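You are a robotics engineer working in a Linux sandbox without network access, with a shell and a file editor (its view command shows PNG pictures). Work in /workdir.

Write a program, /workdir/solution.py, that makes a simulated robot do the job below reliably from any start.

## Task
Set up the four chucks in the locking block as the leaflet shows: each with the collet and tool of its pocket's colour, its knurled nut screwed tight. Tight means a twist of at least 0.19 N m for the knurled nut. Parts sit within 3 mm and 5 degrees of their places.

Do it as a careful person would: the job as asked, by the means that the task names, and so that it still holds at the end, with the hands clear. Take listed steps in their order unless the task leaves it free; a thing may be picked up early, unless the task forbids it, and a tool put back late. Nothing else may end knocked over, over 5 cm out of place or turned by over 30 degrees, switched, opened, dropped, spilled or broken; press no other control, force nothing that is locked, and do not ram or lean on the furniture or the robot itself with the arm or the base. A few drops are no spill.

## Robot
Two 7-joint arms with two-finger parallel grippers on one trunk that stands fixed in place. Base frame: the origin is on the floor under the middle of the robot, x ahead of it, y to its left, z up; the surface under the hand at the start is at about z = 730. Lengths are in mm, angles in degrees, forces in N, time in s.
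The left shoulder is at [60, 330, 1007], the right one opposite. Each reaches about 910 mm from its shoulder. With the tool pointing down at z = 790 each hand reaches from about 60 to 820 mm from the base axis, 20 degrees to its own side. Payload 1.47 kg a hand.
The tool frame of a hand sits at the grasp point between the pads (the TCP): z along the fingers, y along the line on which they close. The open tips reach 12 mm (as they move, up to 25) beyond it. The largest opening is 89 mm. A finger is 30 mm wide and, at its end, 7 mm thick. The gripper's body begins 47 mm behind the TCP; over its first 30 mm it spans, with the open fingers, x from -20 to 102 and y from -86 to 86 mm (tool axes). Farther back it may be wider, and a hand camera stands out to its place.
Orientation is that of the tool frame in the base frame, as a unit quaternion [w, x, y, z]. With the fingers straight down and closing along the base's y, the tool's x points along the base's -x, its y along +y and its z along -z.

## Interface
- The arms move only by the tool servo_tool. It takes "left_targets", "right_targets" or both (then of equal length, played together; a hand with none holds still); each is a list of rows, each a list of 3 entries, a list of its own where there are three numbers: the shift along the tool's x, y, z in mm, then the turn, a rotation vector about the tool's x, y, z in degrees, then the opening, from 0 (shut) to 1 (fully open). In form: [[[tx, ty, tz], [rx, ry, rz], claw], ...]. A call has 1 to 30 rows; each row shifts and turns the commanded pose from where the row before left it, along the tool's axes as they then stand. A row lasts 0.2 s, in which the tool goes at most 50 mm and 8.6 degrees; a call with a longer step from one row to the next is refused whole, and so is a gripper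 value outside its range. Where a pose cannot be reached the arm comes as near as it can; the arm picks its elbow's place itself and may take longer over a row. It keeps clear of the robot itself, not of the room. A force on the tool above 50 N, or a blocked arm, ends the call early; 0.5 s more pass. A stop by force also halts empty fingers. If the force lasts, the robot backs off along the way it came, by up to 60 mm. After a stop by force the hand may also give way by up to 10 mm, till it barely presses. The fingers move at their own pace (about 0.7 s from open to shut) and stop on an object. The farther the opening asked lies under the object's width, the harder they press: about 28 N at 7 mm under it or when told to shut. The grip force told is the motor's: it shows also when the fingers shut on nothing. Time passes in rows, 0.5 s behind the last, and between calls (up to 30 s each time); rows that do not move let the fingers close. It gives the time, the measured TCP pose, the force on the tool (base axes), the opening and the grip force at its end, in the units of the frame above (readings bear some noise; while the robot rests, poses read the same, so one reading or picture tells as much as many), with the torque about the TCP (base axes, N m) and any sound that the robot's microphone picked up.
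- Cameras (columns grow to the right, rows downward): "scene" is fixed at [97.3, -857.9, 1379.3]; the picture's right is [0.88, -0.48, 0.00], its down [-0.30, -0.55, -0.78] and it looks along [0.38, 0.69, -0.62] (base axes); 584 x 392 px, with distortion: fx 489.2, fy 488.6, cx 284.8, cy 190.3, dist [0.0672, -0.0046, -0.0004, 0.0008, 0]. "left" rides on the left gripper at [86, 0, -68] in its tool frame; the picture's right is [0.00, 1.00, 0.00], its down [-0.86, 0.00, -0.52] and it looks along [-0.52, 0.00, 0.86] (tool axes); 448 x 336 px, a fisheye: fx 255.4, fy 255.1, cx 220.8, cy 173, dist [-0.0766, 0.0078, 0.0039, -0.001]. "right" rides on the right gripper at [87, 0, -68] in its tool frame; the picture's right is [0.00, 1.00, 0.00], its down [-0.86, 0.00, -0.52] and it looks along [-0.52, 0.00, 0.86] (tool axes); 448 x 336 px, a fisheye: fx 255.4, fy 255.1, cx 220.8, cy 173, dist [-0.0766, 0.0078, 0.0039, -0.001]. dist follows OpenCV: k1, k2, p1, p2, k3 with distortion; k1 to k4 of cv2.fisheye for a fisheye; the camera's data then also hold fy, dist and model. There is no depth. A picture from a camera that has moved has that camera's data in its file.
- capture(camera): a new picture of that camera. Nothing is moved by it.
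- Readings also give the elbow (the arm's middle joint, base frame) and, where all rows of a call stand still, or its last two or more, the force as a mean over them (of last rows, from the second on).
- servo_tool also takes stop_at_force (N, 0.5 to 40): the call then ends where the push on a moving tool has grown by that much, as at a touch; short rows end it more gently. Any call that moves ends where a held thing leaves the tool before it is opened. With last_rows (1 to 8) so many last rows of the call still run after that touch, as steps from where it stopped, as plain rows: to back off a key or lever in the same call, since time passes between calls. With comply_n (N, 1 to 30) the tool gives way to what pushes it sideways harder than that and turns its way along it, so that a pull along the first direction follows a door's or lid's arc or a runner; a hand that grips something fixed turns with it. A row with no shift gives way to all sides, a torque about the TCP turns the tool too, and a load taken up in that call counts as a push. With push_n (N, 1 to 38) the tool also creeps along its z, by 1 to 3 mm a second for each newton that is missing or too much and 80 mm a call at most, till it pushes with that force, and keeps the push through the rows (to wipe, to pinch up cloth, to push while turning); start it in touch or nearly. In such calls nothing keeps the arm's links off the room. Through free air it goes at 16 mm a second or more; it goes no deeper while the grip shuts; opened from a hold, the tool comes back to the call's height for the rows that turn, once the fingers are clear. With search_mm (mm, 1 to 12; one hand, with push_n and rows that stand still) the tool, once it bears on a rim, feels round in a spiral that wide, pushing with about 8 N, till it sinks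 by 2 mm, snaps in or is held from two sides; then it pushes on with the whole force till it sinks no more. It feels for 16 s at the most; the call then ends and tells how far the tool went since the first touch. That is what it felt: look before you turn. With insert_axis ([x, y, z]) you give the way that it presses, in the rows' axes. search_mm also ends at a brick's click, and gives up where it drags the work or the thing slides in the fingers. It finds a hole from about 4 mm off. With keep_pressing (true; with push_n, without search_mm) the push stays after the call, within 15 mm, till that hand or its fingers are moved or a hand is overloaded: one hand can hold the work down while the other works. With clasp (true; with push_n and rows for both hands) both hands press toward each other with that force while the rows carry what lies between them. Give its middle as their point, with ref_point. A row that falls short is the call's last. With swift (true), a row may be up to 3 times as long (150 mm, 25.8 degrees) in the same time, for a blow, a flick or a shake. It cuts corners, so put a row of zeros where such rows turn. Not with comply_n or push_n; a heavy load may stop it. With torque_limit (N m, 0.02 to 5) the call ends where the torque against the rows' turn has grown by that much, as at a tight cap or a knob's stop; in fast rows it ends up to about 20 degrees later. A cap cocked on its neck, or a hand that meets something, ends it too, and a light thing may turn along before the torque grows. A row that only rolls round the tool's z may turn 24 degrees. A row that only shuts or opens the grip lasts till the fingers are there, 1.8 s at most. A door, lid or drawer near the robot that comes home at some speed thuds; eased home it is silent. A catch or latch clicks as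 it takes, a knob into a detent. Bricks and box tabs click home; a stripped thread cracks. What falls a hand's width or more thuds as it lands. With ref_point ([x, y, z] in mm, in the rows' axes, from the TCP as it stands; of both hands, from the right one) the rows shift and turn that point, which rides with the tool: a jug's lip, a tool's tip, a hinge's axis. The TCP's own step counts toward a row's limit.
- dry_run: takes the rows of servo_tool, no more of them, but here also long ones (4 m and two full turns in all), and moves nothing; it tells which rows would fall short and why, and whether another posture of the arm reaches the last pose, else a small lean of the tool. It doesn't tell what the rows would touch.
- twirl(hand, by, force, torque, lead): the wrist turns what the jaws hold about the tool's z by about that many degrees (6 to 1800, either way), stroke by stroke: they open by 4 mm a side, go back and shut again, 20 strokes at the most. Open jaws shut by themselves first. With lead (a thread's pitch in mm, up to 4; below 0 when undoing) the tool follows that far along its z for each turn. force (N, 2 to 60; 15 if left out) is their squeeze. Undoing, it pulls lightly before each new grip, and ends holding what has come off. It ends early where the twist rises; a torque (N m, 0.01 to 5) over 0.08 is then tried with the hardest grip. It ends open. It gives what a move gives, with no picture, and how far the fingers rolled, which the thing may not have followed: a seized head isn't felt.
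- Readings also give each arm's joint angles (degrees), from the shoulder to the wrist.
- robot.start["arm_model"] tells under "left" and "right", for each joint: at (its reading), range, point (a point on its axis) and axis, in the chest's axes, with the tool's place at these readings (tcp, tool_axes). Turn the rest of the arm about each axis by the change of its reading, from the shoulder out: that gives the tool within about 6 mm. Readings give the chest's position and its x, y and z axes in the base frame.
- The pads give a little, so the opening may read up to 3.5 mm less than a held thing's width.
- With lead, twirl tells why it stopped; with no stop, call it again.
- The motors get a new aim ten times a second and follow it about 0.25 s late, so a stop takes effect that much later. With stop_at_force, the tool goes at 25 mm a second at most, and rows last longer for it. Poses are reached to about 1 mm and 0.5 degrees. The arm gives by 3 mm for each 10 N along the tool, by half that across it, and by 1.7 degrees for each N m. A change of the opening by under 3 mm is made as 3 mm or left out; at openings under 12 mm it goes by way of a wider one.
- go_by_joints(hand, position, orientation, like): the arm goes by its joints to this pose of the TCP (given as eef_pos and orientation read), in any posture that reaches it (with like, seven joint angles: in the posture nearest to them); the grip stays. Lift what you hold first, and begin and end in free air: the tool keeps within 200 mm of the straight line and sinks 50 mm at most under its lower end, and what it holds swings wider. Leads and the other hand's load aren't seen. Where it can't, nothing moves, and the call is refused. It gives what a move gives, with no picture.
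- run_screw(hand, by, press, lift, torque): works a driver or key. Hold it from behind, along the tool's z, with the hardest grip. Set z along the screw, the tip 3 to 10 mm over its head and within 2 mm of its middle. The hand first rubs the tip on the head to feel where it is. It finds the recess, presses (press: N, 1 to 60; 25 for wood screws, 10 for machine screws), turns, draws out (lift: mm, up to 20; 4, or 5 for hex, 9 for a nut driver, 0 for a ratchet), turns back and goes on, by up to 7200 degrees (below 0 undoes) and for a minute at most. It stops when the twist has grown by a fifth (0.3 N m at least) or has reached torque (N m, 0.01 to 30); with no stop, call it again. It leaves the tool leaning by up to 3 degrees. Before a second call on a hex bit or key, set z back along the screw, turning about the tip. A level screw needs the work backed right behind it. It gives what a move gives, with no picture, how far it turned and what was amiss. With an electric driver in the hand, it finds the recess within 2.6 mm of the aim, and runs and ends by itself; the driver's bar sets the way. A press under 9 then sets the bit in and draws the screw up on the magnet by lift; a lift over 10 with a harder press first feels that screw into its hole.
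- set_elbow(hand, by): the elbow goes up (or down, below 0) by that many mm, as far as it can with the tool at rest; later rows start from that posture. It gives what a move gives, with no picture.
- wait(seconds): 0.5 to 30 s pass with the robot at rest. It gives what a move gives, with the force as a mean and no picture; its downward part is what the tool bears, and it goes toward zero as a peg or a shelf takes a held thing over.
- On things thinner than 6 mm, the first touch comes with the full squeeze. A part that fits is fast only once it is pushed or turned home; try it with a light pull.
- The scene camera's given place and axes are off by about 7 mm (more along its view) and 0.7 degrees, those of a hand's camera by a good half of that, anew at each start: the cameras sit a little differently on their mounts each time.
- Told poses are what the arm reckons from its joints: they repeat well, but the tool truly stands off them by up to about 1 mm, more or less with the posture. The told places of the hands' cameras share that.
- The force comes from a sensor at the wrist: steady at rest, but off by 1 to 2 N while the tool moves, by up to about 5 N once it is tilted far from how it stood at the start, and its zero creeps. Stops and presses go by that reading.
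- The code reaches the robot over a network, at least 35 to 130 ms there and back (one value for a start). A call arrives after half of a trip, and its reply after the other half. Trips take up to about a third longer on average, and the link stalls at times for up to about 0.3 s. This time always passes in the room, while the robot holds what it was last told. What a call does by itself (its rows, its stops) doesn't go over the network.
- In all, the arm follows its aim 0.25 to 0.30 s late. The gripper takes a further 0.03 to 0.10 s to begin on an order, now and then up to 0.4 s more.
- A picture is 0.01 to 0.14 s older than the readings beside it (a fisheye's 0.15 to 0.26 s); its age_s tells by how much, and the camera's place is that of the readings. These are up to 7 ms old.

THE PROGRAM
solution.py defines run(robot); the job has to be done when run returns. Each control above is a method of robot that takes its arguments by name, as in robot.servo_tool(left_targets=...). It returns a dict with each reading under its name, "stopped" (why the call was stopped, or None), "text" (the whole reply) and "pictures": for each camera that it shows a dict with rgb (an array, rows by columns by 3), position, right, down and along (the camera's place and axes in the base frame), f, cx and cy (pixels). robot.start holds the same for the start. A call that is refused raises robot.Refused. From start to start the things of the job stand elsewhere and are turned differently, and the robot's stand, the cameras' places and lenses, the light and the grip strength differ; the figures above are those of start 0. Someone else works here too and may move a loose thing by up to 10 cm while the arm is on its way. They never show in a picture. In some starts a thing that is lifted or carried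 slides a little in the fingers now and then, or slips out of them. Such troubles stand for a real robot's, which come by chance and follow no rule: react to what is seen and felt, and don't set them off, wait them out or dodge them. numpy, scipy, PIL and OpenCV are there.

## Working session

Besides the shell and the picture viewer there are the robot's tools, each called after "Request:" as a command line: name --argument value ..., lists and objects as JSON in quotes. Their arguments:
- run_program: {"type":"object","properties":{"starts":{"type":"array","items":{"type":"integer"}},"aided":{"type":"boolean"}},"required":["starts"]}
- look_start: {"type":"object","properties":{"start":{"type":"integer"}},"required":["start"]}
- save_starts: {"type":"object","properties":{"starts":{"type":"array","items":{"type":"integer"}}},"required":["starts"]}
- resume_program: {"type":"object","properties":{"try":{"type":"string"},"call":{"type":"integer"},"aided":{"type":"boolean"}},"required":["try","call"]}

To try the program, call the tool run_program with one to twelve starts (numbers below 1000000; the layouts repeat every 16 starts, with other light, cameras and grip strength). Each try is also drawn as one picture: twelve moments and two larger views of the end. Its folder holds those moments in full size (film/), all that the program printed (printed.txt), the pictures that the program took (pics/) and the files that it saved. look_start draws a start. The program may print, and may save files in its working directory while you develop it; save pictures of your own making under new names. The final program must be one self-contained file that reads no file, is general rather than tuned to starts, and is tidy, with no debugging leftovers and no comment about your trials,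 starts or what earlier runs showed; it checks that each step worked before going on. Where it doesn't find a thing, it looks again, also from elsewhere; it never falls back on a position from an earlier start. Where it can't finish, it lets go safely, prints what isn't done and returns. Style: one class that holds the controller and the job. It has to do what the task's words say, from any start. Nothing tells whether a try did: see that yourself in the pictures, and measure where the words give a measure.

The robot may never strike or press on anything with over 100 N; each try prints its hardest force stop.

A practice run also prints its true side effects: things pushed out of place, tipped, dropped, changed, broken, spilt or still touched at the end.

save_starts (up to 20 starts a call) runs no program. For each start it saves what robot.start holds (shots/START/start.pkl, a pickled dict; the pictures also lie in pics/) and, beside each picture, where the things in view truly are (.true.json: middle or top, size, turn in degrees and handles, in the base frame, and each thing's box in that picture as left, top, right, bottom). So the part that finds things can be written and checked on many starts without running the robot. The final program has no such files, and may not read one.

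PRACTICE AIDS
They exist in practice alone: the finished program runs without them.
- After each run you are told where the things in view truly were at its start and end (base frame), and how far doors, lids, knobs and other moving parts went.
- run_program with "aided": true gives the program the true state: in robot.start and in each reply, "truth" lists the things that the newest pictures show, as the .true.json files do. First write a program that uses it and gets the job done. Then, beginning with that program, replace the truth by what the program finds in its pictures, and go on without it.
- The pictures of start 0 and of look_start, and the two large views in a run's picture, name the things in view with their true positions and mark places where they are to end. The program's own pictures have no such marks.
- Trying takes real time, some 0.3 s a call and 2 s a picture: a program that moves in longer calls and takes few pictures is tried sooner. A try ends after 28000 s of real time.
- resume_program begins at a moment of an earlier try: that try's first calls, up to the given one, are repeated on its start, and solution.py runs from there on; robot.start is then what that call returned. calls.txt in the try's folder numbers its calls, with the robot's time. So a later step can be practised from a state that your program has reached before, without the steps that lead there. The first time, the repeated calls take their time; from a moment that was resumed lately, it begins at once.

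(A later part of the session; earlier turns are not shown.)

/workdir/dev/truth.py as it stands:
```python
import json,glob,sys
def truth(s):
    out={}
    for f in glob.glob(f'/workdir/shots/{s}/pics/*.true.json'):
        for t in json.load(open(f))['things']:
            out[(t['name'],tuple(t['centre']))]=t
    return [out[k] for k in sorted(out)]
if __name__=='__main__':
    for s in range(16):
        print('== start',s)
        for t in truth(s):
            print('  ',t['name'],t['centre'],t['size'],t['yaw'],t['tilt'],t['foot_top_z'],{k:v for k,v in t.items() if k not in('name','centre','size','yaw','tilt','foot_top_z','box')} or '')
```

View /workdir/dev/t.png

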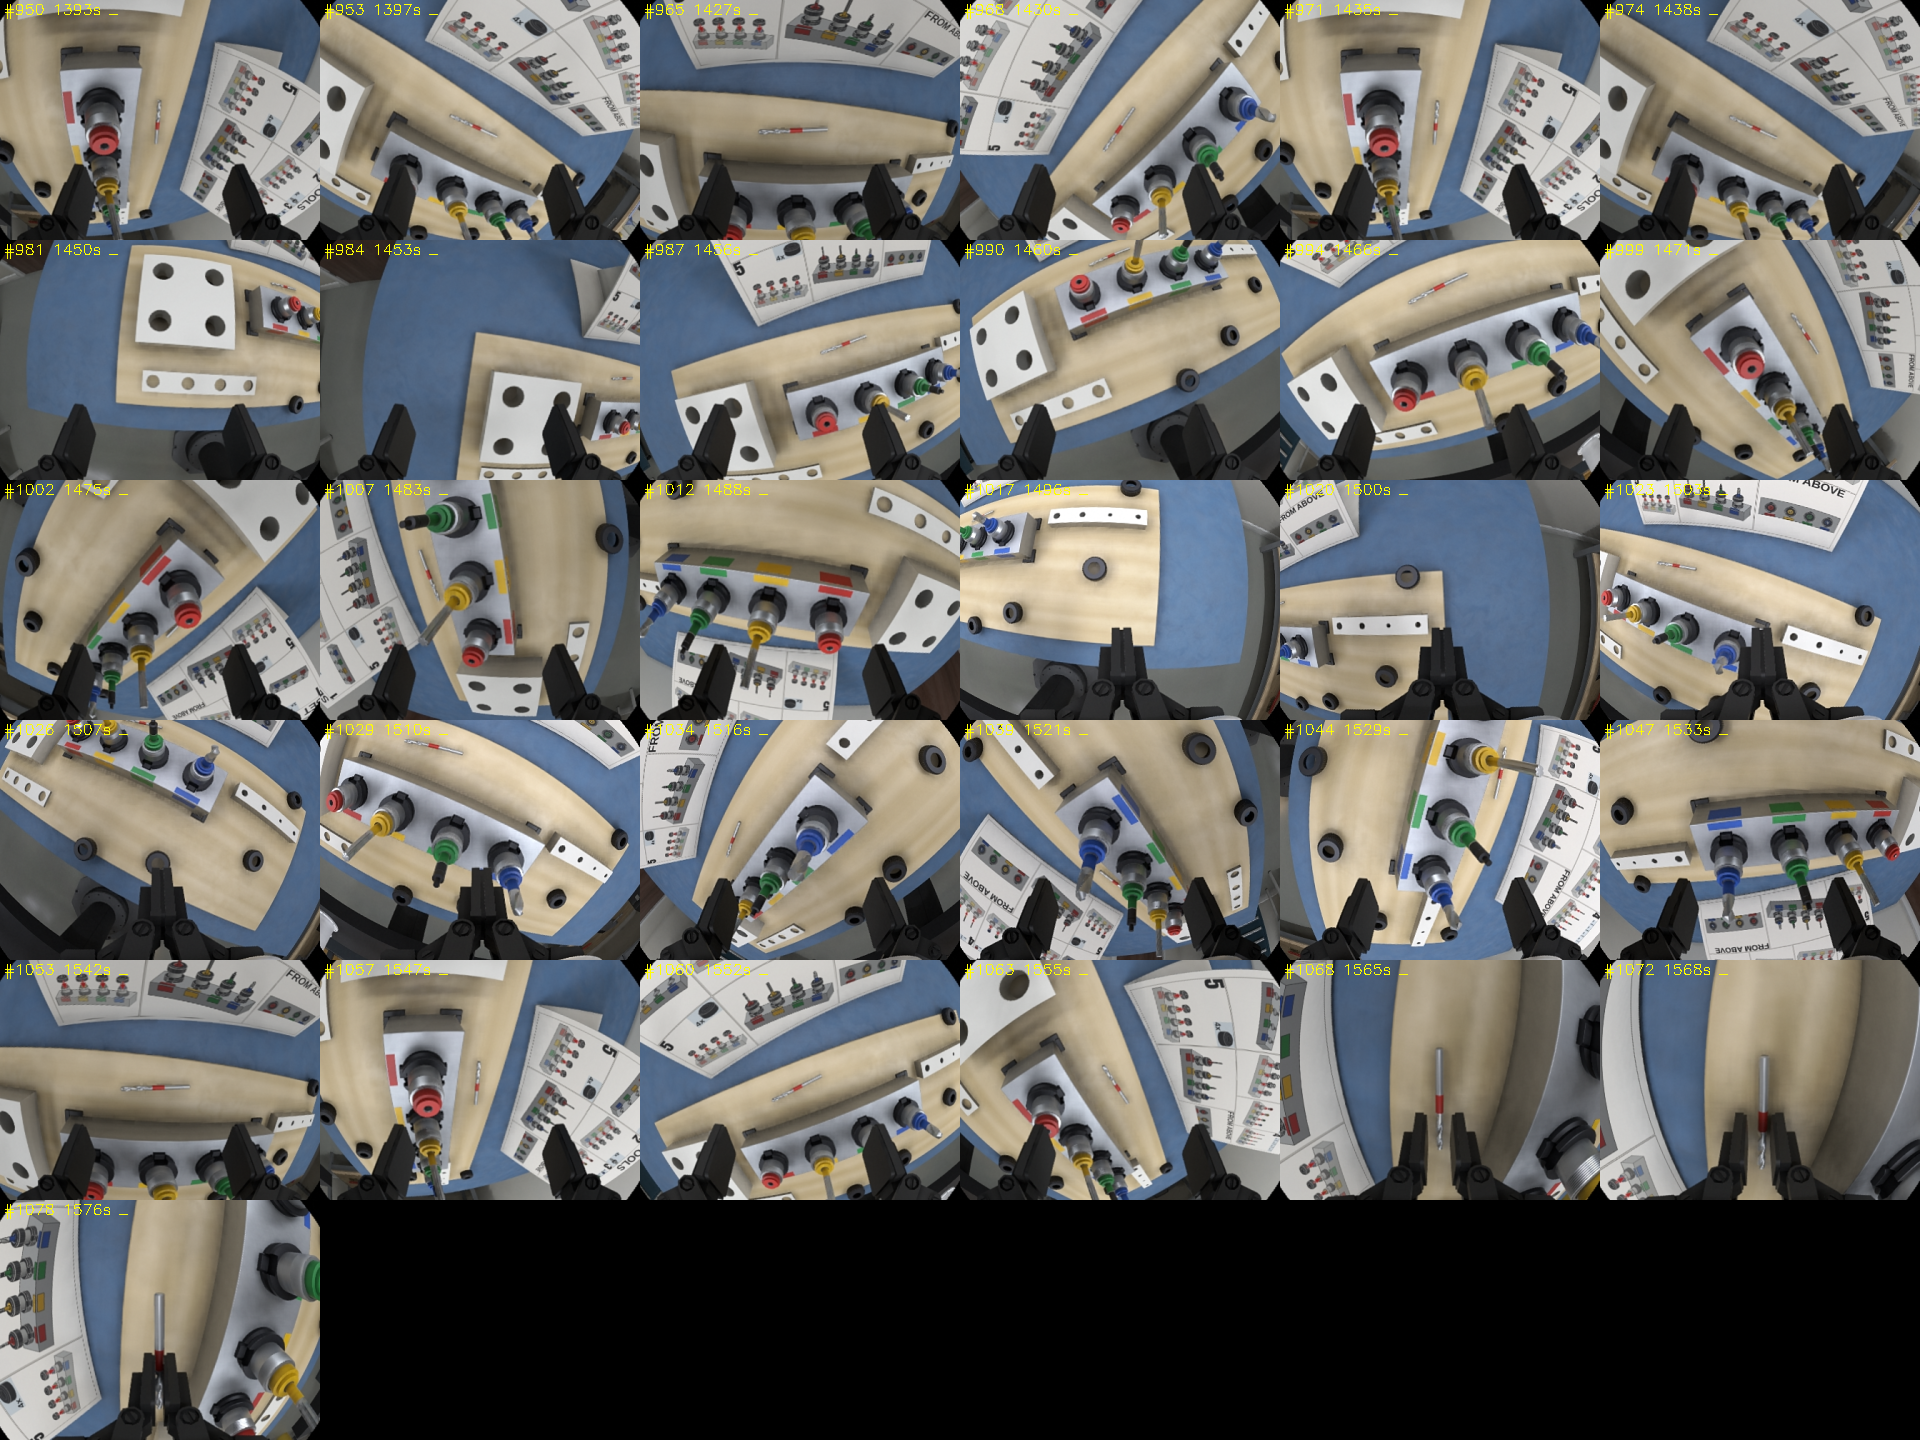

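```bash
cd /workdir; cat dev/ed.py; cat src/s2_see.py; cat dev/n6.py
```

```text
import os
os.chdir('/workdir/src')
def sub(f,a,b):
    s=open(f).read(); assert s.count(a)==1,(f,a[:60],s.count(a)); open(f,'w').write(s.replace(a,b))
def between(f,a,b,new):
    s=open(f).read(); assert s.count(a)==1,(f,a[:60],s.count(a)); i=s.index(a); j=s.index(b,i+1) if b else len(s); open(f,'w').write(s[:i]+new+s[j:])


def fixture_contour():
    """The edges of the fixtures' tops, as points with tangents."""
    pieces = []
    for x0, x1, y0, y1, z, _, _ in (BOARD, BLOCK, STAND, STRIP, RACK):
        pieces += [line((x, y0, z), (x, y1, z), (y1 - y0) // 16) for x in (x0, x1)]
        pieces += [line((x0, y, z), (x1, y, z), (x1 - x0) // 12) for y in (y0, y1)]
    for x, y in POCKETS:
        rim = circle((x, y, BLOCK_TOP), 15.8, 24)
        pieces += [rim[np.abs(rim[:, 0]) < 12], line((-29, y - 17, BLOCK_TOP), (-29, y + 17, BLOCK_TOP), 6)]
        pieces += [line((-31, y + side, BLOCK_TOP), (-37, y + side, BLOCK_TOP), 2) for side in (-20, 20)]
    pieces += [circle((x, y, STAND_TOP), 16.2, 12) for x, y in STAND_HOLES]
    return np.vstack(pieces)


def fixture_backdrop(view, leaflet):
    """For each pixel, how far off the bare table, fixture or leaflet is, and what it looks like there."""
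    origin = view.eye[:3, 3]
    rays = view.rays.reshape(-1, 3) @ view.eye[:3, :3].T.astype(np.float32) + np.float32(1e-9)
    depth = np.float32(TABLE_TOP - origin[2]) / np.minimum(rays[:, 2], -0.05)
    look = np.full(len(rays), TABLE, np.uint8)
    for box in FIXTURES:
        skin = box_skin((box[0], box[2], TABLE_TOP), (box[1], box[3], box[4]), 60)
        near = np.flatnonzero(cv2.dilate(hull_mask(view, [skin]).astype(np.uint8), None, iterations=2))
        distance, on_top = cast_on_box(box, origin, rays[near])
        first = distance < depth[near]
        depth[near[first]], look[near[first]] = distance[first], np.where(on_top[first], box[5], box[6])
    x, y, z = (origin.astype(np.float32) + depth[:, None] * rays).T
    (x0, y0), (x1, y1) = TABLE_EDGES
    look[(x < x0 + 5) | (x > x1) | (y < y0 + 5) | (y > y1 - 5)] = UNKNOWN
    for holes, top, radius, inside in ((POCKETS, BLOCK_TOP, 15.8, BLACK), (STAND_HOLES, STAND_TOP, 16.2, UNKNOWN),
                                       (STRIP_HOLES, STRIP[4], 10.7, FLANK), (RACK_HOLES, RACK[4], 6, UNKNOWN)):
        level = np.flatnonzero(np.abs(z - top) < 0.1)
        for hole in holes:
            look[level[np.hypot(x[level] - hole[0], y[level] - hole[1]) < radius]] = inside
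    for colour, (_, middle) in enumerate(POCKETS):
        look[(np.abs(y - middle) < 20) & (np.abs(x + 35) < 6) & (z > BLOCK_TOP - 30) & (z < BLOCK_TOP + 1)] = colour
    if leaflet is not None:
        local, heading = carried(inverse(leaflet), origin), rays @ leaflet[:3, :3].astype(np.float32)
        distance = -local[0] / np.maximum(heading[:, 0], 1e-3)
        across, up = local[1] + distance * heading[:, 1], local[2] + distance * heading[:, 2]
        met = (distance > 0) & (distance < depth) & (np.abs(across) < LEAFLET.width / 2 + 5) & (up < LEAFLET.length)
        depth[met], look[met] = distance[met], UNKNOWN
    return depth.reshape(view.clear.shape), look.reshape(view.clear.shape)


def sprite(view, part):
    """The pixels round a part in a view, with its depth and look at each."""
    cloud = carried(part.pose, skin_of(part.model, 8.0))
    where = np.nonzero(cv2.dilate(hull_mask(view, [cloud]).astype(np.uint8), None))
    eye = inverse(part.pose) @ view.eye
    return (where,) + cast_on_part(part.model, eye[:3, 3], view.rays[where] @ eye[:3, :3].T, part.slots_known)


def tints(rgb, wood):
    """Brightness and two hue ratios of colours, as logarithms and against the colour of the board."""
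    ratio = np.log((rgb + np.float32(12)) / (np.float32(wood) + 12))
    return ratio @ np.array([[1 / 3, 1, 0], [1 / 3, -1, 1], [1 / 3, 0, -1]], np.float32)


def make_view(hand, picture, width):
    """A picture with its lens, the told place of its camera and the pixels that the fingers leave clear."""
    rgb = np.ascontiguousarray(picture['rgb'], np.uint8)
    mount = pose(picture['position'])
    mount[:3, :3] = Rotation.from_matrix(np.column_stack([picture[k] for k in ('right', 'down', 'along')])).as_matrix()
    lens = (picture['f'], picture['fy']), (picture['cx'], picture['cy']), tuple(picture['dist'])
    smooth = (cv2.GaussianBlur(rgb.astype(np.float32), (0, 0), 0.8) * 256).astype(np.uint16)
    return Record(hand=hand, rgb=rgb, smooth=smooth, mount=mount, lens=lens, width=width,
                  rays=lens_rays(lens, rgb.shape[:2]))


def clear_pixels(view, tool, margin):
    """Where a picture shows neither the hand's own fingers nor the dark rim of the lens."""
    clouds = [carried(tool, box_skin(low, high, 12)) for low, high in finger_boxes(view.width)]
    hidden = hull_mask(view, clouds).astype(np.uint8)
    hidden[-12:] = 1
    hidden[view.rays[..., 2] < 0.52] = 1
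    hidden[0] = hidden[:, [0, -1]] = 1
    return 1 - cv2.dilate(hidden, None, iterations=margin)


def likeness(view, wood):
    """For each material, ten times the log likelihood of each pixel."""
    tint = np.moveaxis(tints(view.smooth / np.float32(256), wood), -1, 0)
    density = np.full((UNKNOWN + 1,) + view.clear.shape, 1, np.float32)
    for material, middle, spread in TINTS:
        square = sum(((t - m) / s) ** 2 for t, m, s in zip(tint, middle, spread))
        density[material] += (1 + square / 6) ** -4.5 / np.float32(np.prod(spread))
    return (10 * np.log(density)).astype(np.int8)


def stage(view, parts):
    """Set how strongly each pixel speaks for each material of a part, over the fixtures and the given parts."""
    depth, look = view.bare_depth.copy(), view.bare_look.copy()
    sprites = {}
    for part in parts:
        key = part.pose.tobytes()
        where, distance, met = sprites[key] = view.sprites.get(key) or sprite(view, part)
        first = distance < depth[where]
        depth[where], look[where] = np.where(first, distance, depth[where]), np.where(first, met, look[where])
    expected = view.like[:TABLE].max(0) - FULL_EVIDENCE
    for shift in ((0, 0), (2, 0), (-2, 0), (0, 2), (0, -2)):
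        expected = np.maximum(expected, np.take_along_axis(view.like, np.roll(look, shift, (0, 1))[None], 0)[0])
    view.evidence = np.maximum(view.like[:TABLE] - expected, -FULL_EVIDENCE)
    view.open_to = np.where((look != UNKNOWN) & (view.clear > 0), depth + 3, 0).astype(np.float16)
    view.depth, view.sprites = depth.astype(np.float16), sprites


def pixels_in_sight(view, points):
    """Rows and columns of points, and whether the view has anything to say about each."""
    columns, rows = np.moveaxis(np.rint(project(view, points)).astype(np.int32), -1, 0)
    rows, columns = rows.clip(0, view.clear.shape[0] - 1), columns.clip(0, view.clear.shape[1] - 1)
    offset = points - view.eye[:3, 3]
    return rows, columns, np.einsum('...k,...k', offset, offset) < view.open_to[rows, columns].astype(np.float32) ** 2


@lru_cache(None)
def aspects(model, count=200):
    """What is seen of a part from every third degree off its axis: points, their materials and the area of each."""
    length, step = length_of(model), 0.5 if model[0] == 'tool' else 1.0
    radius = width_of(model) / 2
    reach = np.hypot(radius, length / 2)
    plane = grid(np.arange(-reach, reach, step), np.arange(step / 2 - radius, radius, step), [200])
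    points, materials, areas = [], [], []
    for angle in range(0, 181, 3):
        frame = pose(UP * length / 2) @ turned('y', angle)
        origins, rays = carried(frame, plane), np.tile(-frame[:3, 2], (len(plane), 1))
        depth, look = cast_on_part(model, origins, rays, slots=False)
        met = np.flatnonzero(look != UNKNOWN)
        chosen = met[(np.arange(count) * 0.618034 % 1 * len(met)).astype(int)]
        points.append((origins + depth.clip(0, 400)[:, None] * rays)[chosen] - UP * PATCH_HEIGHT[model[0]])
        materials.append(look[chosen])
        areas.append(len(met) * step * step / count)
    return np.float32(points), np.array(materials), np.array(areas)


def weigh(model, patches, axes, views, count=200):
    """For many placings of a part: the area that speaks for it less that against it, and the area in sight."""
    points, materials, areas = aspects(model)
    score, sight, total = np.zeros(len(axes)), np.zeros(len(axes)), 1e-9
    for view in views:
        toward = unit(view.eye[:3, 3] - patches)
        aspect = np.rint(angle_between(toward, axes) / 3).astype(int)
        side = unit(np.cross(axes, toward))
        frames = np.stack([np.cross(side, axes), side, axes], 1)
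        rows, columns, seen = pixels_in_sight(view, points[aspect, :count] @ frames + patches[:, None])
        weight = 1 / max(np.linalg.norm(view.eye[:3, 3] - patches[0]), 150)
        area = weight * areas[aspect] * points.shape[1] / count
        score += area * (view.evidence[materials[aspect, :count], rows, columns] * seen).sum(1) / FULL_EVIDENCE
        sight += area * seen.sum(1)
        total += weight
    return score / total, sight / total


def best_views(views, point, count):
    """The nearest views in which neither the fingers nor a fixture hide a point."""
    showing = []
    for view in views:
        row, column, _ = pixels_in_sight(view, point + 8 * UP)
        distance = np.linalg.norm(view.eye[:3, 3] - point - 8 * UP)
        if view.clear[row, column] and view.bare_depth[row, column] > distance - 3:
            showing.append((distance, view))
    return [view for _, view in sorted(showing, key=lambda pair: pair[0])[:count]]


def map_cells(points):
    """The cells of a height map in which points lie."""
    cells = ((points[..., :2] - MAP_CORNER.astype(points.dtype)) / MAP_CELL + 0.5).astype(np.int32)
    return cells[..., 0].clip(0, MAP_SHAPE[0] - 1), cells[..., 1].clip(0, MAP_SHAPE[1] - 1)


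@lru_cache(None)
def fixture_map():
    """The heights of the table and the fixtures, with their holes open."""
    x, y = (np.indices(MAP_SHAPE).T * MAP_CELL + MAP_CORNER).T
    height = np.full(MAP_SHAPE, TABLE_TOP, np.float32)
    for x0, x1, y0, y1, top, _, _ in FIXTURES:
        height[(x >= x0) & (x <= x1) & (y >= y0) & (y <= y1) & (height < top)] = top
    for holes, radius in ((POCKETS, 17.5), (STAND_HOLES, 17.5), (STRIP_HOLES, 12), (RACK_HOLES, 8)):
        for hole in holes:
            height[np.hypot(x - hole[0], y - hole[1]) < radius] = 0
    return height


@lru_cache(None)
def table_map():
    """The cells of a height map that lie on the table."""
    places = np.moveaxis(np.indices(MAP_SHAPE), 0, -1) * MAP_CELL + MAP_CORNER
    return ((places > TABLE_EDGES[0]) & (places < TABLE_EDGES[1])).all(-1)


def height_over_fixtures(points):
    """How far a cloud of points (or each of many) could sink till it meets the table or a fixture."""
    return (points[..., 2] - fixture_map()[map_cells(points)]).min(-1)


def merit(model, patches, axes, views, count=200):
    """How well many placings of a part fit the views, less a charge for sinking into a fixture or floating."""
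    score, sight = weigh(model, patches, axes, views, count)
    side = unit(np.cross(axes, (0.01, 0.02, 1)) + (1e-3, 0, 0))
    skin = (skin_of(model, 8.0) - UP * PATCH_HEIGHT[model[0]]) * (0.9, 0.9, 1)
    gap = height_over_fixtures(skin @ np.stack([np.cross(side, axes), side, axes], 1) + patches[:, None])
    return score - sight * np.minimum(0.02 * np.maximum(-2 - gap, 0) + 0.01 * np.maximum(gap - 4, 0), 0.3)


def climb(model, patch, axis, views, shift, lean, rounds=10):
    """Improve a part's placing by random tries in ever finer steps."""
    random = np.random.default_rng(0)
    for step in np.geomspace(1, 0.15, rounds):
        noise = random.normal(size=(24, 6)) * step
        noise = np.vstack([np.zeros(6), noise, -noise])
        patches, axes = patch + noise[:, :3] * shift, unit(axis + noise[:, 3:] * np.radians(lean))
        elite = np.argsort(-merit(model, patches, axes, views, 200 if step < 0.4 else 80))[:7]
        patch, axis = patches[elite].mean(0), unit(axes[elite].mean(0))
    return patch, axis


def new_part(model, patch, axis):
    frame = pose_along(patch - PATCH_HEIGHT[model[0]] * axis, axis)
    return Record(model=model, pose=frame, slots_known=False, seated=False, sure=False)


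def patch_of(part):
    return carried(part.pose, UP * PATCH_HEIGHT[part.model[0]])


def support(part, views):
    """The area that speaks for a part where it is believed to be, and the area in sight."""
    return [value[0] for value in weigh(part.model, patch_of(part)[None], part.pose[None, :3, 2], views)]


@lru_cache(None)
def directions(count=90):
    """Unit vectors spread evenly over the sphere."""
    z, angle = np.linspace(1, -1, count), np.arange(count) * 2.399963
    return np.column_stack([np.sqrt(1 - z * z) * np.cos(angle), np.sqrt(1 - z * z) * np.sin(angle), z])


def fit_at(model, seed, views):
    """The best pose of a part with its patch near a point."""
    axes = directions()
    axes = axes[np.argsort(-weigh(model, np.tile(seed, (len(axes), 1)), axes, views, 80)[0])]
    other = axes[angle_between(axes, axes[0]) > 60][0]
    starts = ((UP, 7.0, 0.0), (axes[0], 6.0, 14.0), (other, 6.0, 14.0))
    patches, axes = np.stack([climb(model, seed, axis, views, *steps) for axis, *steps in starts], 1)
    best = np.argmax(merit(model, patches, axes, views) * (1.05, 1, 1))
    return new_part(model, patches[best], axes[best])


def seeds(materials, views):
    """For each material, the points over the table at which the views agree in showing it."""
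    xs, ys = [np.arange(low, high, 5) for low, high in zip(*TABLE_EDGES)]
    floor = grid(xs[xs < 300], ys, [0])
    floor[:, 2] = ndimage.grey_closing(fixture_map(), 21)[map_cells(floor)]
    lifts = np.array([5, 13, 21, 29, 44, 56])
    points = (floor + lifts[:, None, None] * UP).astype(np.float32)
    votes, voters = np.zeros((len(materials),) + points.shape[:2], np.float32), np.full(points.shape[:2], 0.5)
    for view in views:
        rows, columns, seen = pixels_in_sight(view, points)
        votes += (view.evidence[:, rows, columns][materials] > FULL_EVIDENCE / 2) * seen
        voters += seen
    found = {}
    for material, vote in zip(materials, votes):
        share = (vote / voters * (voters > 2)).reshape(len(lifts), -1, len(ys))
        share = ndimage.gaussian_filter(share, (0, 1, 1) if material != BLACK else (0, 2, 2))
        peaks = np.flatnonzero((share == ndimage.maximum_filter(share, (3, 7, 7))) & (share > 0.15))
        peaks = peaks[np.argsort(-share.ravel()[peaks])][:16 if material == BLACK else 3]
        found[material] = points.reshape(-1, 3)[peaks].astype(float)
    return found
# coverage of the planner for dropped parts
from rv import *
import glob,time,collections
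kind=sys.argv[1]; rnd=np.random.default_rng(int(sys.argv[2])); N=int(sys.argv[3]); runs=sorted(glob.glob('/workdir/runs/023*')); C=collections.Counter()
while sum(C.values())<N:
    d=rnd.choice(runs); J=Run(d,kind).J; J.failures=[]
    p=rnd.choice([p for p in J.parts if p.model[0]==kind]); yaw=rnd.uniform(0,360)
    tilt={'chuck':rnd.choice([100,76]),'collet':83,'tool':90,'nut':rnd.choice([90,180])}[kind]
    c=patch_of(p)+np.append(rnd.normal(size=2)*50,0)
    q=new_part(p.model,c,carried(turned('z',yaw)@turned('y',tilt),UP)); q.pose[2,3]-=height_over_fixtures(carried(q.pose,skin_of(p.model)))
    sk=carried(q.pose,skin_of(p.model)); low=sk[:,2].min()
    if not(abs(low)<0.5 or abs(low+12)<0.5) or any(coincide(q,o) for o in J.others(p)) or not table_map()[map_cells(sk)].all() or not all(J.could_be_at(x) for x in sk[::50]): continue
    if fixture_map()[map_cells(sk.mean(0))]>low+1 or fixture_map()[map_cells(sk.mean(0))]<low-1: continue
    p.pose=q.pose; p.slots_known=kind=='chuck'; out=[]; res='loop'; at=centre_of(p).round(); t=time.time()
    J.parked={'right'}
    for o in sorted([o for o in J.parts if o.model[0]==kind],key=lambda o:J.urgency(o,[])):
        if o is p: break
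        seats=J.final_seats(o); J.stack_up(o,seats[rnd.integers(len(seats))])
    for k in range(5):
        m=J.plan_for(p)
        if m is None:
            s=J.plan_nudge(p); res='nudge' if s else 'NONE'; break
        out.append('%s%s c%.0f s%d'%('' if m.part is p else 'clear ',m.hand[0],m.cost,m.slant))
        if m.seat.final: res='ok%d'%(k+1); break
        m.part.pose=m.seat.pose
    C[res]+=1
    if res[:2]!='ok' or k>2: print(d[-11:],'site',J.site['left'][:2,3].round(),p.model,'at',at,'axis',q.pose[:3,2].round(1),res,out,'%.0fs'%(time.time()-t),flush=True)
print(kind,dict(C))
```

```bash
cd /workdir; cat src/s1_geom.py; cat dev/ds.py
```

```text
# ---------------------------------------------------------------------------------------------- geometry

def unit(v):
    v = np.asarray(v, float)
    return v / np.maximum(np.linalg.norm(v, axis=-1, keepdims=True), 1e-9)


def pose(position=(0, 0, 0), turn=(0, 0, 0)):
    """The pose at a position, turned by a rotation vector."""
    frame = np.eye(4)
    frame[:3, :3] = Rotation.from_rotvec(np.array(turn, float), degrees=True).as_matrix()
    frame[:3, 3] = position
    return frame


def turned(axis, angle):
    return pose(turn=angle * np.eye(3)['xyz'.index(axis)])


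def pose_along(position, z_axis, x_hint=(1.0, 0.01, 0.02)):
    """The pose at a position with the given z, and x as near to a hint as can be."""
    frame = pose(position)
    y_axis = unit(np.cross(z_axis, x_hint))
    frame[:3, :3] = np.stack([np.cross(y_axis, unit(z_axis)), y_axis, unit(z_axis)], 1)
    return frame


def inverse(frame):
    return np.linalg.inv(frame)


def carried(frame, points):
    """Points given in a frame (or in each of many), in the frame's parent."""
    if frame.ndim == 2:
        return np.asarray(points) @ frame[:3, :3].T + frame[:3, 3]
    return np.asarray(points) @ frame[:, :3, :3].transpose(0, 2, 1) + frame[:, None, :3, 3]


def turn_between(a, b):
    """The rotation vector, in a's axes, that takes pose a to pose b."""
    return Rotation.from_matrix(a[:3, :3].T @ b[:3, :3]).as_rotvec(degrees=True)


def angle_between(u, v):
    return np.degrees(np.arccos(np.clip(np.sum(unit(u) * unit(v), -1), -1, 1)))


def grid(*axes):
    return np.stack(np.meshgrid(*axes, indexing='ij'), -1).reshape(-1, len(axes)).astype(float)


def box_skin(low, high, spacing):
    """Points on the faces of a box."""
    points = grid(*[np.linspace(a, b, int(np.ceil(abs(b - a) / spacing)) + 1) for a, b in zip(low, high)])
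    return points[(np.isclose(points, low) | np.isclose(points, high)).any(1)]


def circle(centre, radius, count):
    """Points on a level circle, and the tangents there."""
    angles = (np.arange(count) + 0.5) * 2 * np.pi / count
    radial = np.stack([np.cos(angles), np.sin(angles), 0 * angles], 1)
    return np.hstack([np.asarray(centre) + radius * radial, np.cross(UP, radial)])


def line(start, end, count):
    """Points on a line, and the tangents there."""
    start, end = np.array(start, float), np.array(end, float)
    points = start + (np.arange(count)[:, None] + 0.5) / count * (end - start)
    return np.hstack([points, np.tile(unit(end - start), (count, 1))])


def cast_on_part(model, origins, rays, slots=True):
    """How far rays go till they meet a part (all in its own frame), and what they meet."""
    (ox, oy, oz), (dx, dy, dz) = np.broadcast_to(origins, rays.shape).T, rays.T
    dz = np.where(np.abs(dz) < 1e-6, 1e-6, dz)
    depth, look = np.full(len(rays), np.inf), np.full(len(rays), UNKNOWN)
    outline = OUTLINES[model]
    slots = slots and model[0] == 'chuck'
    for (r0, z0, material), (r1, z1, _) in list(zip(outline, outline[1:])) + [SLOT_FLOOR] * slots:
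        if z0 == z1:
            t = (z0 - oz) / dz
            radius = np.hypot(ox + t * dx, oy + t * dy)
            hits = [(t, (radius - r0) * (radius - r1) <= 0)]
        else:
            slope = (r1 - r0) / (z1 - z0)
            base, gain = r0 + slope * (oz - z0), slope * dz
            a, b = dx * dx + dy * dy - gain * gain + 1e-12, ox * dx + oy * dy - base * gain
            square = b * b - a * (ox * ox + oy * oy - base * base)
            root = np.sqrt(np.maximum(square, 0))
            hits = [(t, (square > 0) & ((oz + t * dz - z0) * (oz + t * dz - z1) <= 0))
                    for t in ((-b - root) / a, (root - b) / a)]
        for t, met in hits:
            if slots and max(r0, r1) > 20:
                met &= np.abs(oy + t * dy) > SLOT_HALF_WIDTH
            met &= (t > 0) & (t < depth)
            depth[met], look[met] = t[met], material
    return depth, look


def cast_on_box(box, origin, rays):
    """How far rays go till they meet a fixture, and whether they meet its top."""
    near, far = np.zeros(len(rays), np.float32), np.full(len(rays), np.inf, np.float32)
    for k, span in enumerate((box[0:2], box[2:4], (TABLE_TOP, box[4]))):
        a, b = [np.float32(side - origin[k]) / rays[:, k] for side in span]
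        entry = np.minimum(a, b)
        near, far = np.maximum(near, entry), np.minimum(far, np.maximum(a, b))
    return np.where(near < far, near, np.inf), entry >= near


@lru_cache(None)
def length_of(model):
    return max(z for _, z, _ in OUTLINES[model])


def width_of(model, low=-np.inf, high=np.inf):
    """A part's greatest width between two heights."""
    x, y, z = skin_of(model).T
    return 2 * np.hypot(x, y)[(z >= low) & (z <= high)].max()


def top_of(part):
    return carried(part.pose, skin_of(part.model, 4.0))[:, 2].max()


@lru_cache(None)
def skin_of(model, spacing=2.0):
    """Points all over a part."""
    outline = np.array(OUTLINES[model], float)[:, :2]
    rings = np.vstack([np.linspace(a, b, int(np.linalg.norm(b - a) / spacing) + 2)[:-1]
                       for a, b in zip(outline, outline[1:])])
    return np.vstack([circle(z * UP, r, int(2 * np.pi * r / spacing) + 1)[:, :3] for r, z in rings])


def finger_tip(width):
    """How far the finger tips reach beyond the tool's origin at an opening."""
    return np.sqrt(55 ** 2 - (width / 2 - 9) ** 2) - 29.9


def finger_boxes(width):
    """The fingers' blades, ribs, knuckles and links, as boxes in the tool frame."""
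    tip, half = finger_tip(width), width / 2
    boxes = [((-16, half, tip - 42), (16, half + 7, tip)),
             ((-10, half + 7, tip - 42), (10, half + 15, tip - 7)),
             ((-18, max(half - 8, 0), tip - 56), (18, half + 18, tip - 39)),
             ((-9, max(half - 8, 0), -75), (9, half + 33, tip - 54))]
    return [(np.multiply(low, (1, s, 1)), np.multiply(high, (1, s, 1))) for low, high in boxes for s in (1, -1)]


# ---------------------------------------------------------------------------------------------- pictures

def project(view, points):
    """Pixel places of points in a hand camera's picture."""
    local = (points - view.eye[:3, 3]) @ view.eye[:3, :3]
    radius = np.hypot(local[..., 0], local[..., 1]) + 1e-9
    angle = np.minimum(np.arctan2(radius, local[..., 2]), 1.5)
    f, centre, dist = view.lens
    square = angle * angle
    scale = angle * (1 + square * (dist[0] + square * (dist[1] + square * (dist[2] + square * dist[3])))) / radius
    return local[..., :2] * scale[..., None] * f + centre


@lru_cache(4)
def lens_rays(lens, shape):
    """The direction of each pixel in the camera's own axes."""
    f, centre, dist = lens
    plane = (grid(np.arange(shape[0]), np.arange(shape[1]))[:, ::-1] - centre) / f
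    bent = angle = np.linalg.norm(plane, axis=1) + 1e-9
    for _ in range(12):
        angle = bent / np.polyval(list(dist[::-1]) + [1], angle ** 2)
    rays = np.column_stack([plane * (np.sin(angle) / bent)[:, None], np.cos(angle)])
    return rays.reshape(shape + (3,)).astype(np.float32)


def sample(image, pixels, border=0):
    """An image's values at pixel places of any shape."""
    flat = pixels.reshape(-1, 2).astype(np.float32)
    padded = np.resize(flat, (len(flat) // 256 + 1, 256, 2))
    values = cv2.remap(image, padded, None, cv2.INTER_LINEAR, borderValue=border)
    return values.reshape((-1,) + image.shape[2:])[:len(flat)].reshape(pixels.shape[:-1] + image.shape[2:])


def hull_mask(view, clouds):
    """The pixels that any of some convex clouds of points covers."""
    mask = np.zeros(view.rgb.shape[:2], np.uint8)
    for cloud in clouds:
        cv2.fillConvexPoly(mask, cv2.convexHull(np.round(project(view, cloud)).astype(np.int32)), 1)
    return mask > 0


def matched_edges(view, contour, reach):
    """Those of a contour's points that have an edge within some pixels: the points, the edges, their normals."""
    pixels = project(view, contour[:, :3])
    normals = unit(project(view, contour[:, :3] + 0.1 * contour[:, 3:]) - pixels)[:, ::-1] * (-1, 1)
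    steps = np.arange(-reach - 1, reach + 1.01, 0.5)
    profile = sample(view.smooth, pixels[:, None] + steps[:, None] * normals[:, None]).astype(np.float32) / 256
    slope = np.linalg.norm(profile[:, 2:] - profile[:, :-2], axis=2)
    peak, rows = slope[:, 1:-1].argmax(1) + 1, np.arange(len(pixels))
    before, top, after = slope[rows, peak - 1], slope[rows, peak], slope[rows, peak + 1]
    offset = steps[peak + 1] + 0.25 * np.clip((before - after) / np.minimum(before - 2 * top + after, -1e-6), -2, 2)
    edges = pixels + offset[:, None] * normals
    found = (top >= before) & (top >= after) & (top > 6) & (sample(view.clear, edges) > 0)
    return contour[found, :3], edges[found], normals[found]


def edge_misses(view, points, edges, normals):
    return np.sum((project(view, points) - edges) * normals, 1)
# offline access to saved pictures
import sys,glob,json,pickle,re,numpy as np
sys.path.insert(0,'/workdir/dev')
from cam import load_pic
from truth import truth
import sol
from sol import *
np.set_printoptions(suppress=True,linewidth=200,precision=2)
def rundir(s): return f'/workdir/runs/012_start{s}' if s in (1,2,3,4) else f'/workdir/runs/013_start{s}'
def start(s): return pickle.load(open(f'/workdir/shots/{s}/start.pkl','rb'))
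CAL=pickle.load(open('/workdir/dev/cal16.pkl','rb'))
CAMT=np.eye(4); CAMT[:3,:3]=np.array([[0,1,0],[-0.857,0,-0.5155],[-0.5155,0,0.857]]).T; CAMT[:3,3]=[86.6,0,-68.5]
def site(s):
    v=CAL[s]; return pose([v[0],v[1],v[2]-54.4],[0,0,v[3]])
def views(s):
    v=CAL[s]; out=[]
    for h,hand in enumerate(('left','right')):
        for f in sorted(glob.glob(rundir(s)+f'/pics/*_{hand}.png')):
            w=make_view(hand,load_pic(f),0 if s in (1,2,3,4) and '000_' not in f else 88.8)
            c=v[9+6*h:15+6*h]; w.eye=inverse(site(s))@w.mount@pose(c[:3],c[3:])
            w.clear=clear_pixels(w,inverse(site(s))@w.mount@inverse(CAMT),3); w.file=f
            out.append(w)
    return out
TOOLN={'twist drill':0,'reamer':1,'edge finder':2,'spot drill':3}
def model_of(n):
    if n=='collet chuck': return ('chuck',None)
    if n=='knurled nut': return ('nut',None)
    if n in TOOLN: return ('tool',TOOLN[n])
    if n.endswith(' collet'): return ('collet',COLOURS.index(n.split()[0]))
def true_parts(s,S=None):
    out=[]; S=site(s) if S is None else S
    for t in truth(s):
        m=model_of(t['name'])
        if m is None: continue
        T=inverse(S)@pose(np.array(t['centre'])-UP*length_of(m)/2,[0,0,t['yaw']+90])
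        out.append(Record(model=m,pose=T,tilt=t['tilt'],centre=carried(inverse(S),t['centre']),t=t))
    return out
PAL=np.array([[255,0,0],[255,220,0],[0,200,0],[0,0,255],[0,0,0],[150,150,170],[70,110,150],[200,170,120],[255,255,255],[190,190,200],[120,100,80],[255,0,255]],np.uint8)
def raw_views(s):
    return [make_view(hand,load_pic(f),0 if s in (1,2,3,4) and '000_' not in f else 88.8) for hand in ('left','right') for f in sorted(glob.glob(rundir(s)+f'/pics/*_{hand}.png'))]
def setter(s): return ChuckSetter(Record(start=start(s)))
def compare(J,T,tag=''):
    used=set(); out=[]
    for t in T:
        c=[(np.linalg.norm(centre_of(p)-t.centre),i) for i,p in enumerate(J.parts) if p.model==t.model]
        if not c or min(c)[0]>25: out.append(f'{tag} MISSED {t.model} {t.centre.round()} tilt {t.tilt}'); continue
        i=min(c)[1]; used.add(i); p=J.parts[i]
        out.append((t,p,centre_of(p)-t.centre,angle_between(p.pose[:3,2],UP)))
    for i,p in enumerate(J.parts):
        if i not in used: out.append(f'{tag} EXTRA {p.model} {centre_of(p).round()} {getattr(p,"score",0)}')
    return out
def loaded(s):
    J=setter(s); J.site,J.camera_error,J.leaflet,J.parts=pickle.load(open(f'/workdir/dev/det{s}.pkl','rb'))
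    V=[J.read(v) for v in raw_views(s)]
    return J,V
def crop(v,im,c,half=40,size=160):
    u=project(v,c); d=np.linalg.norm(v.eye[:3,3]-c); k=half/d*255/(size/2)
    M=np.array([[k,0,u[0]-k*size/2],[0,k,u[1]-k*size/2]])
    return cv2.warpAffine(im,M,(size,size),flags=cv2.WARP_INVERSE_MAP|cv2.INTER_CUBIC),lambda p:(p-M[:,2])/k
def centre_of(part): return carried(part.pose, UP * length_of(part.model) / 2)
ChuckSetter.log=lambda *a:None
```

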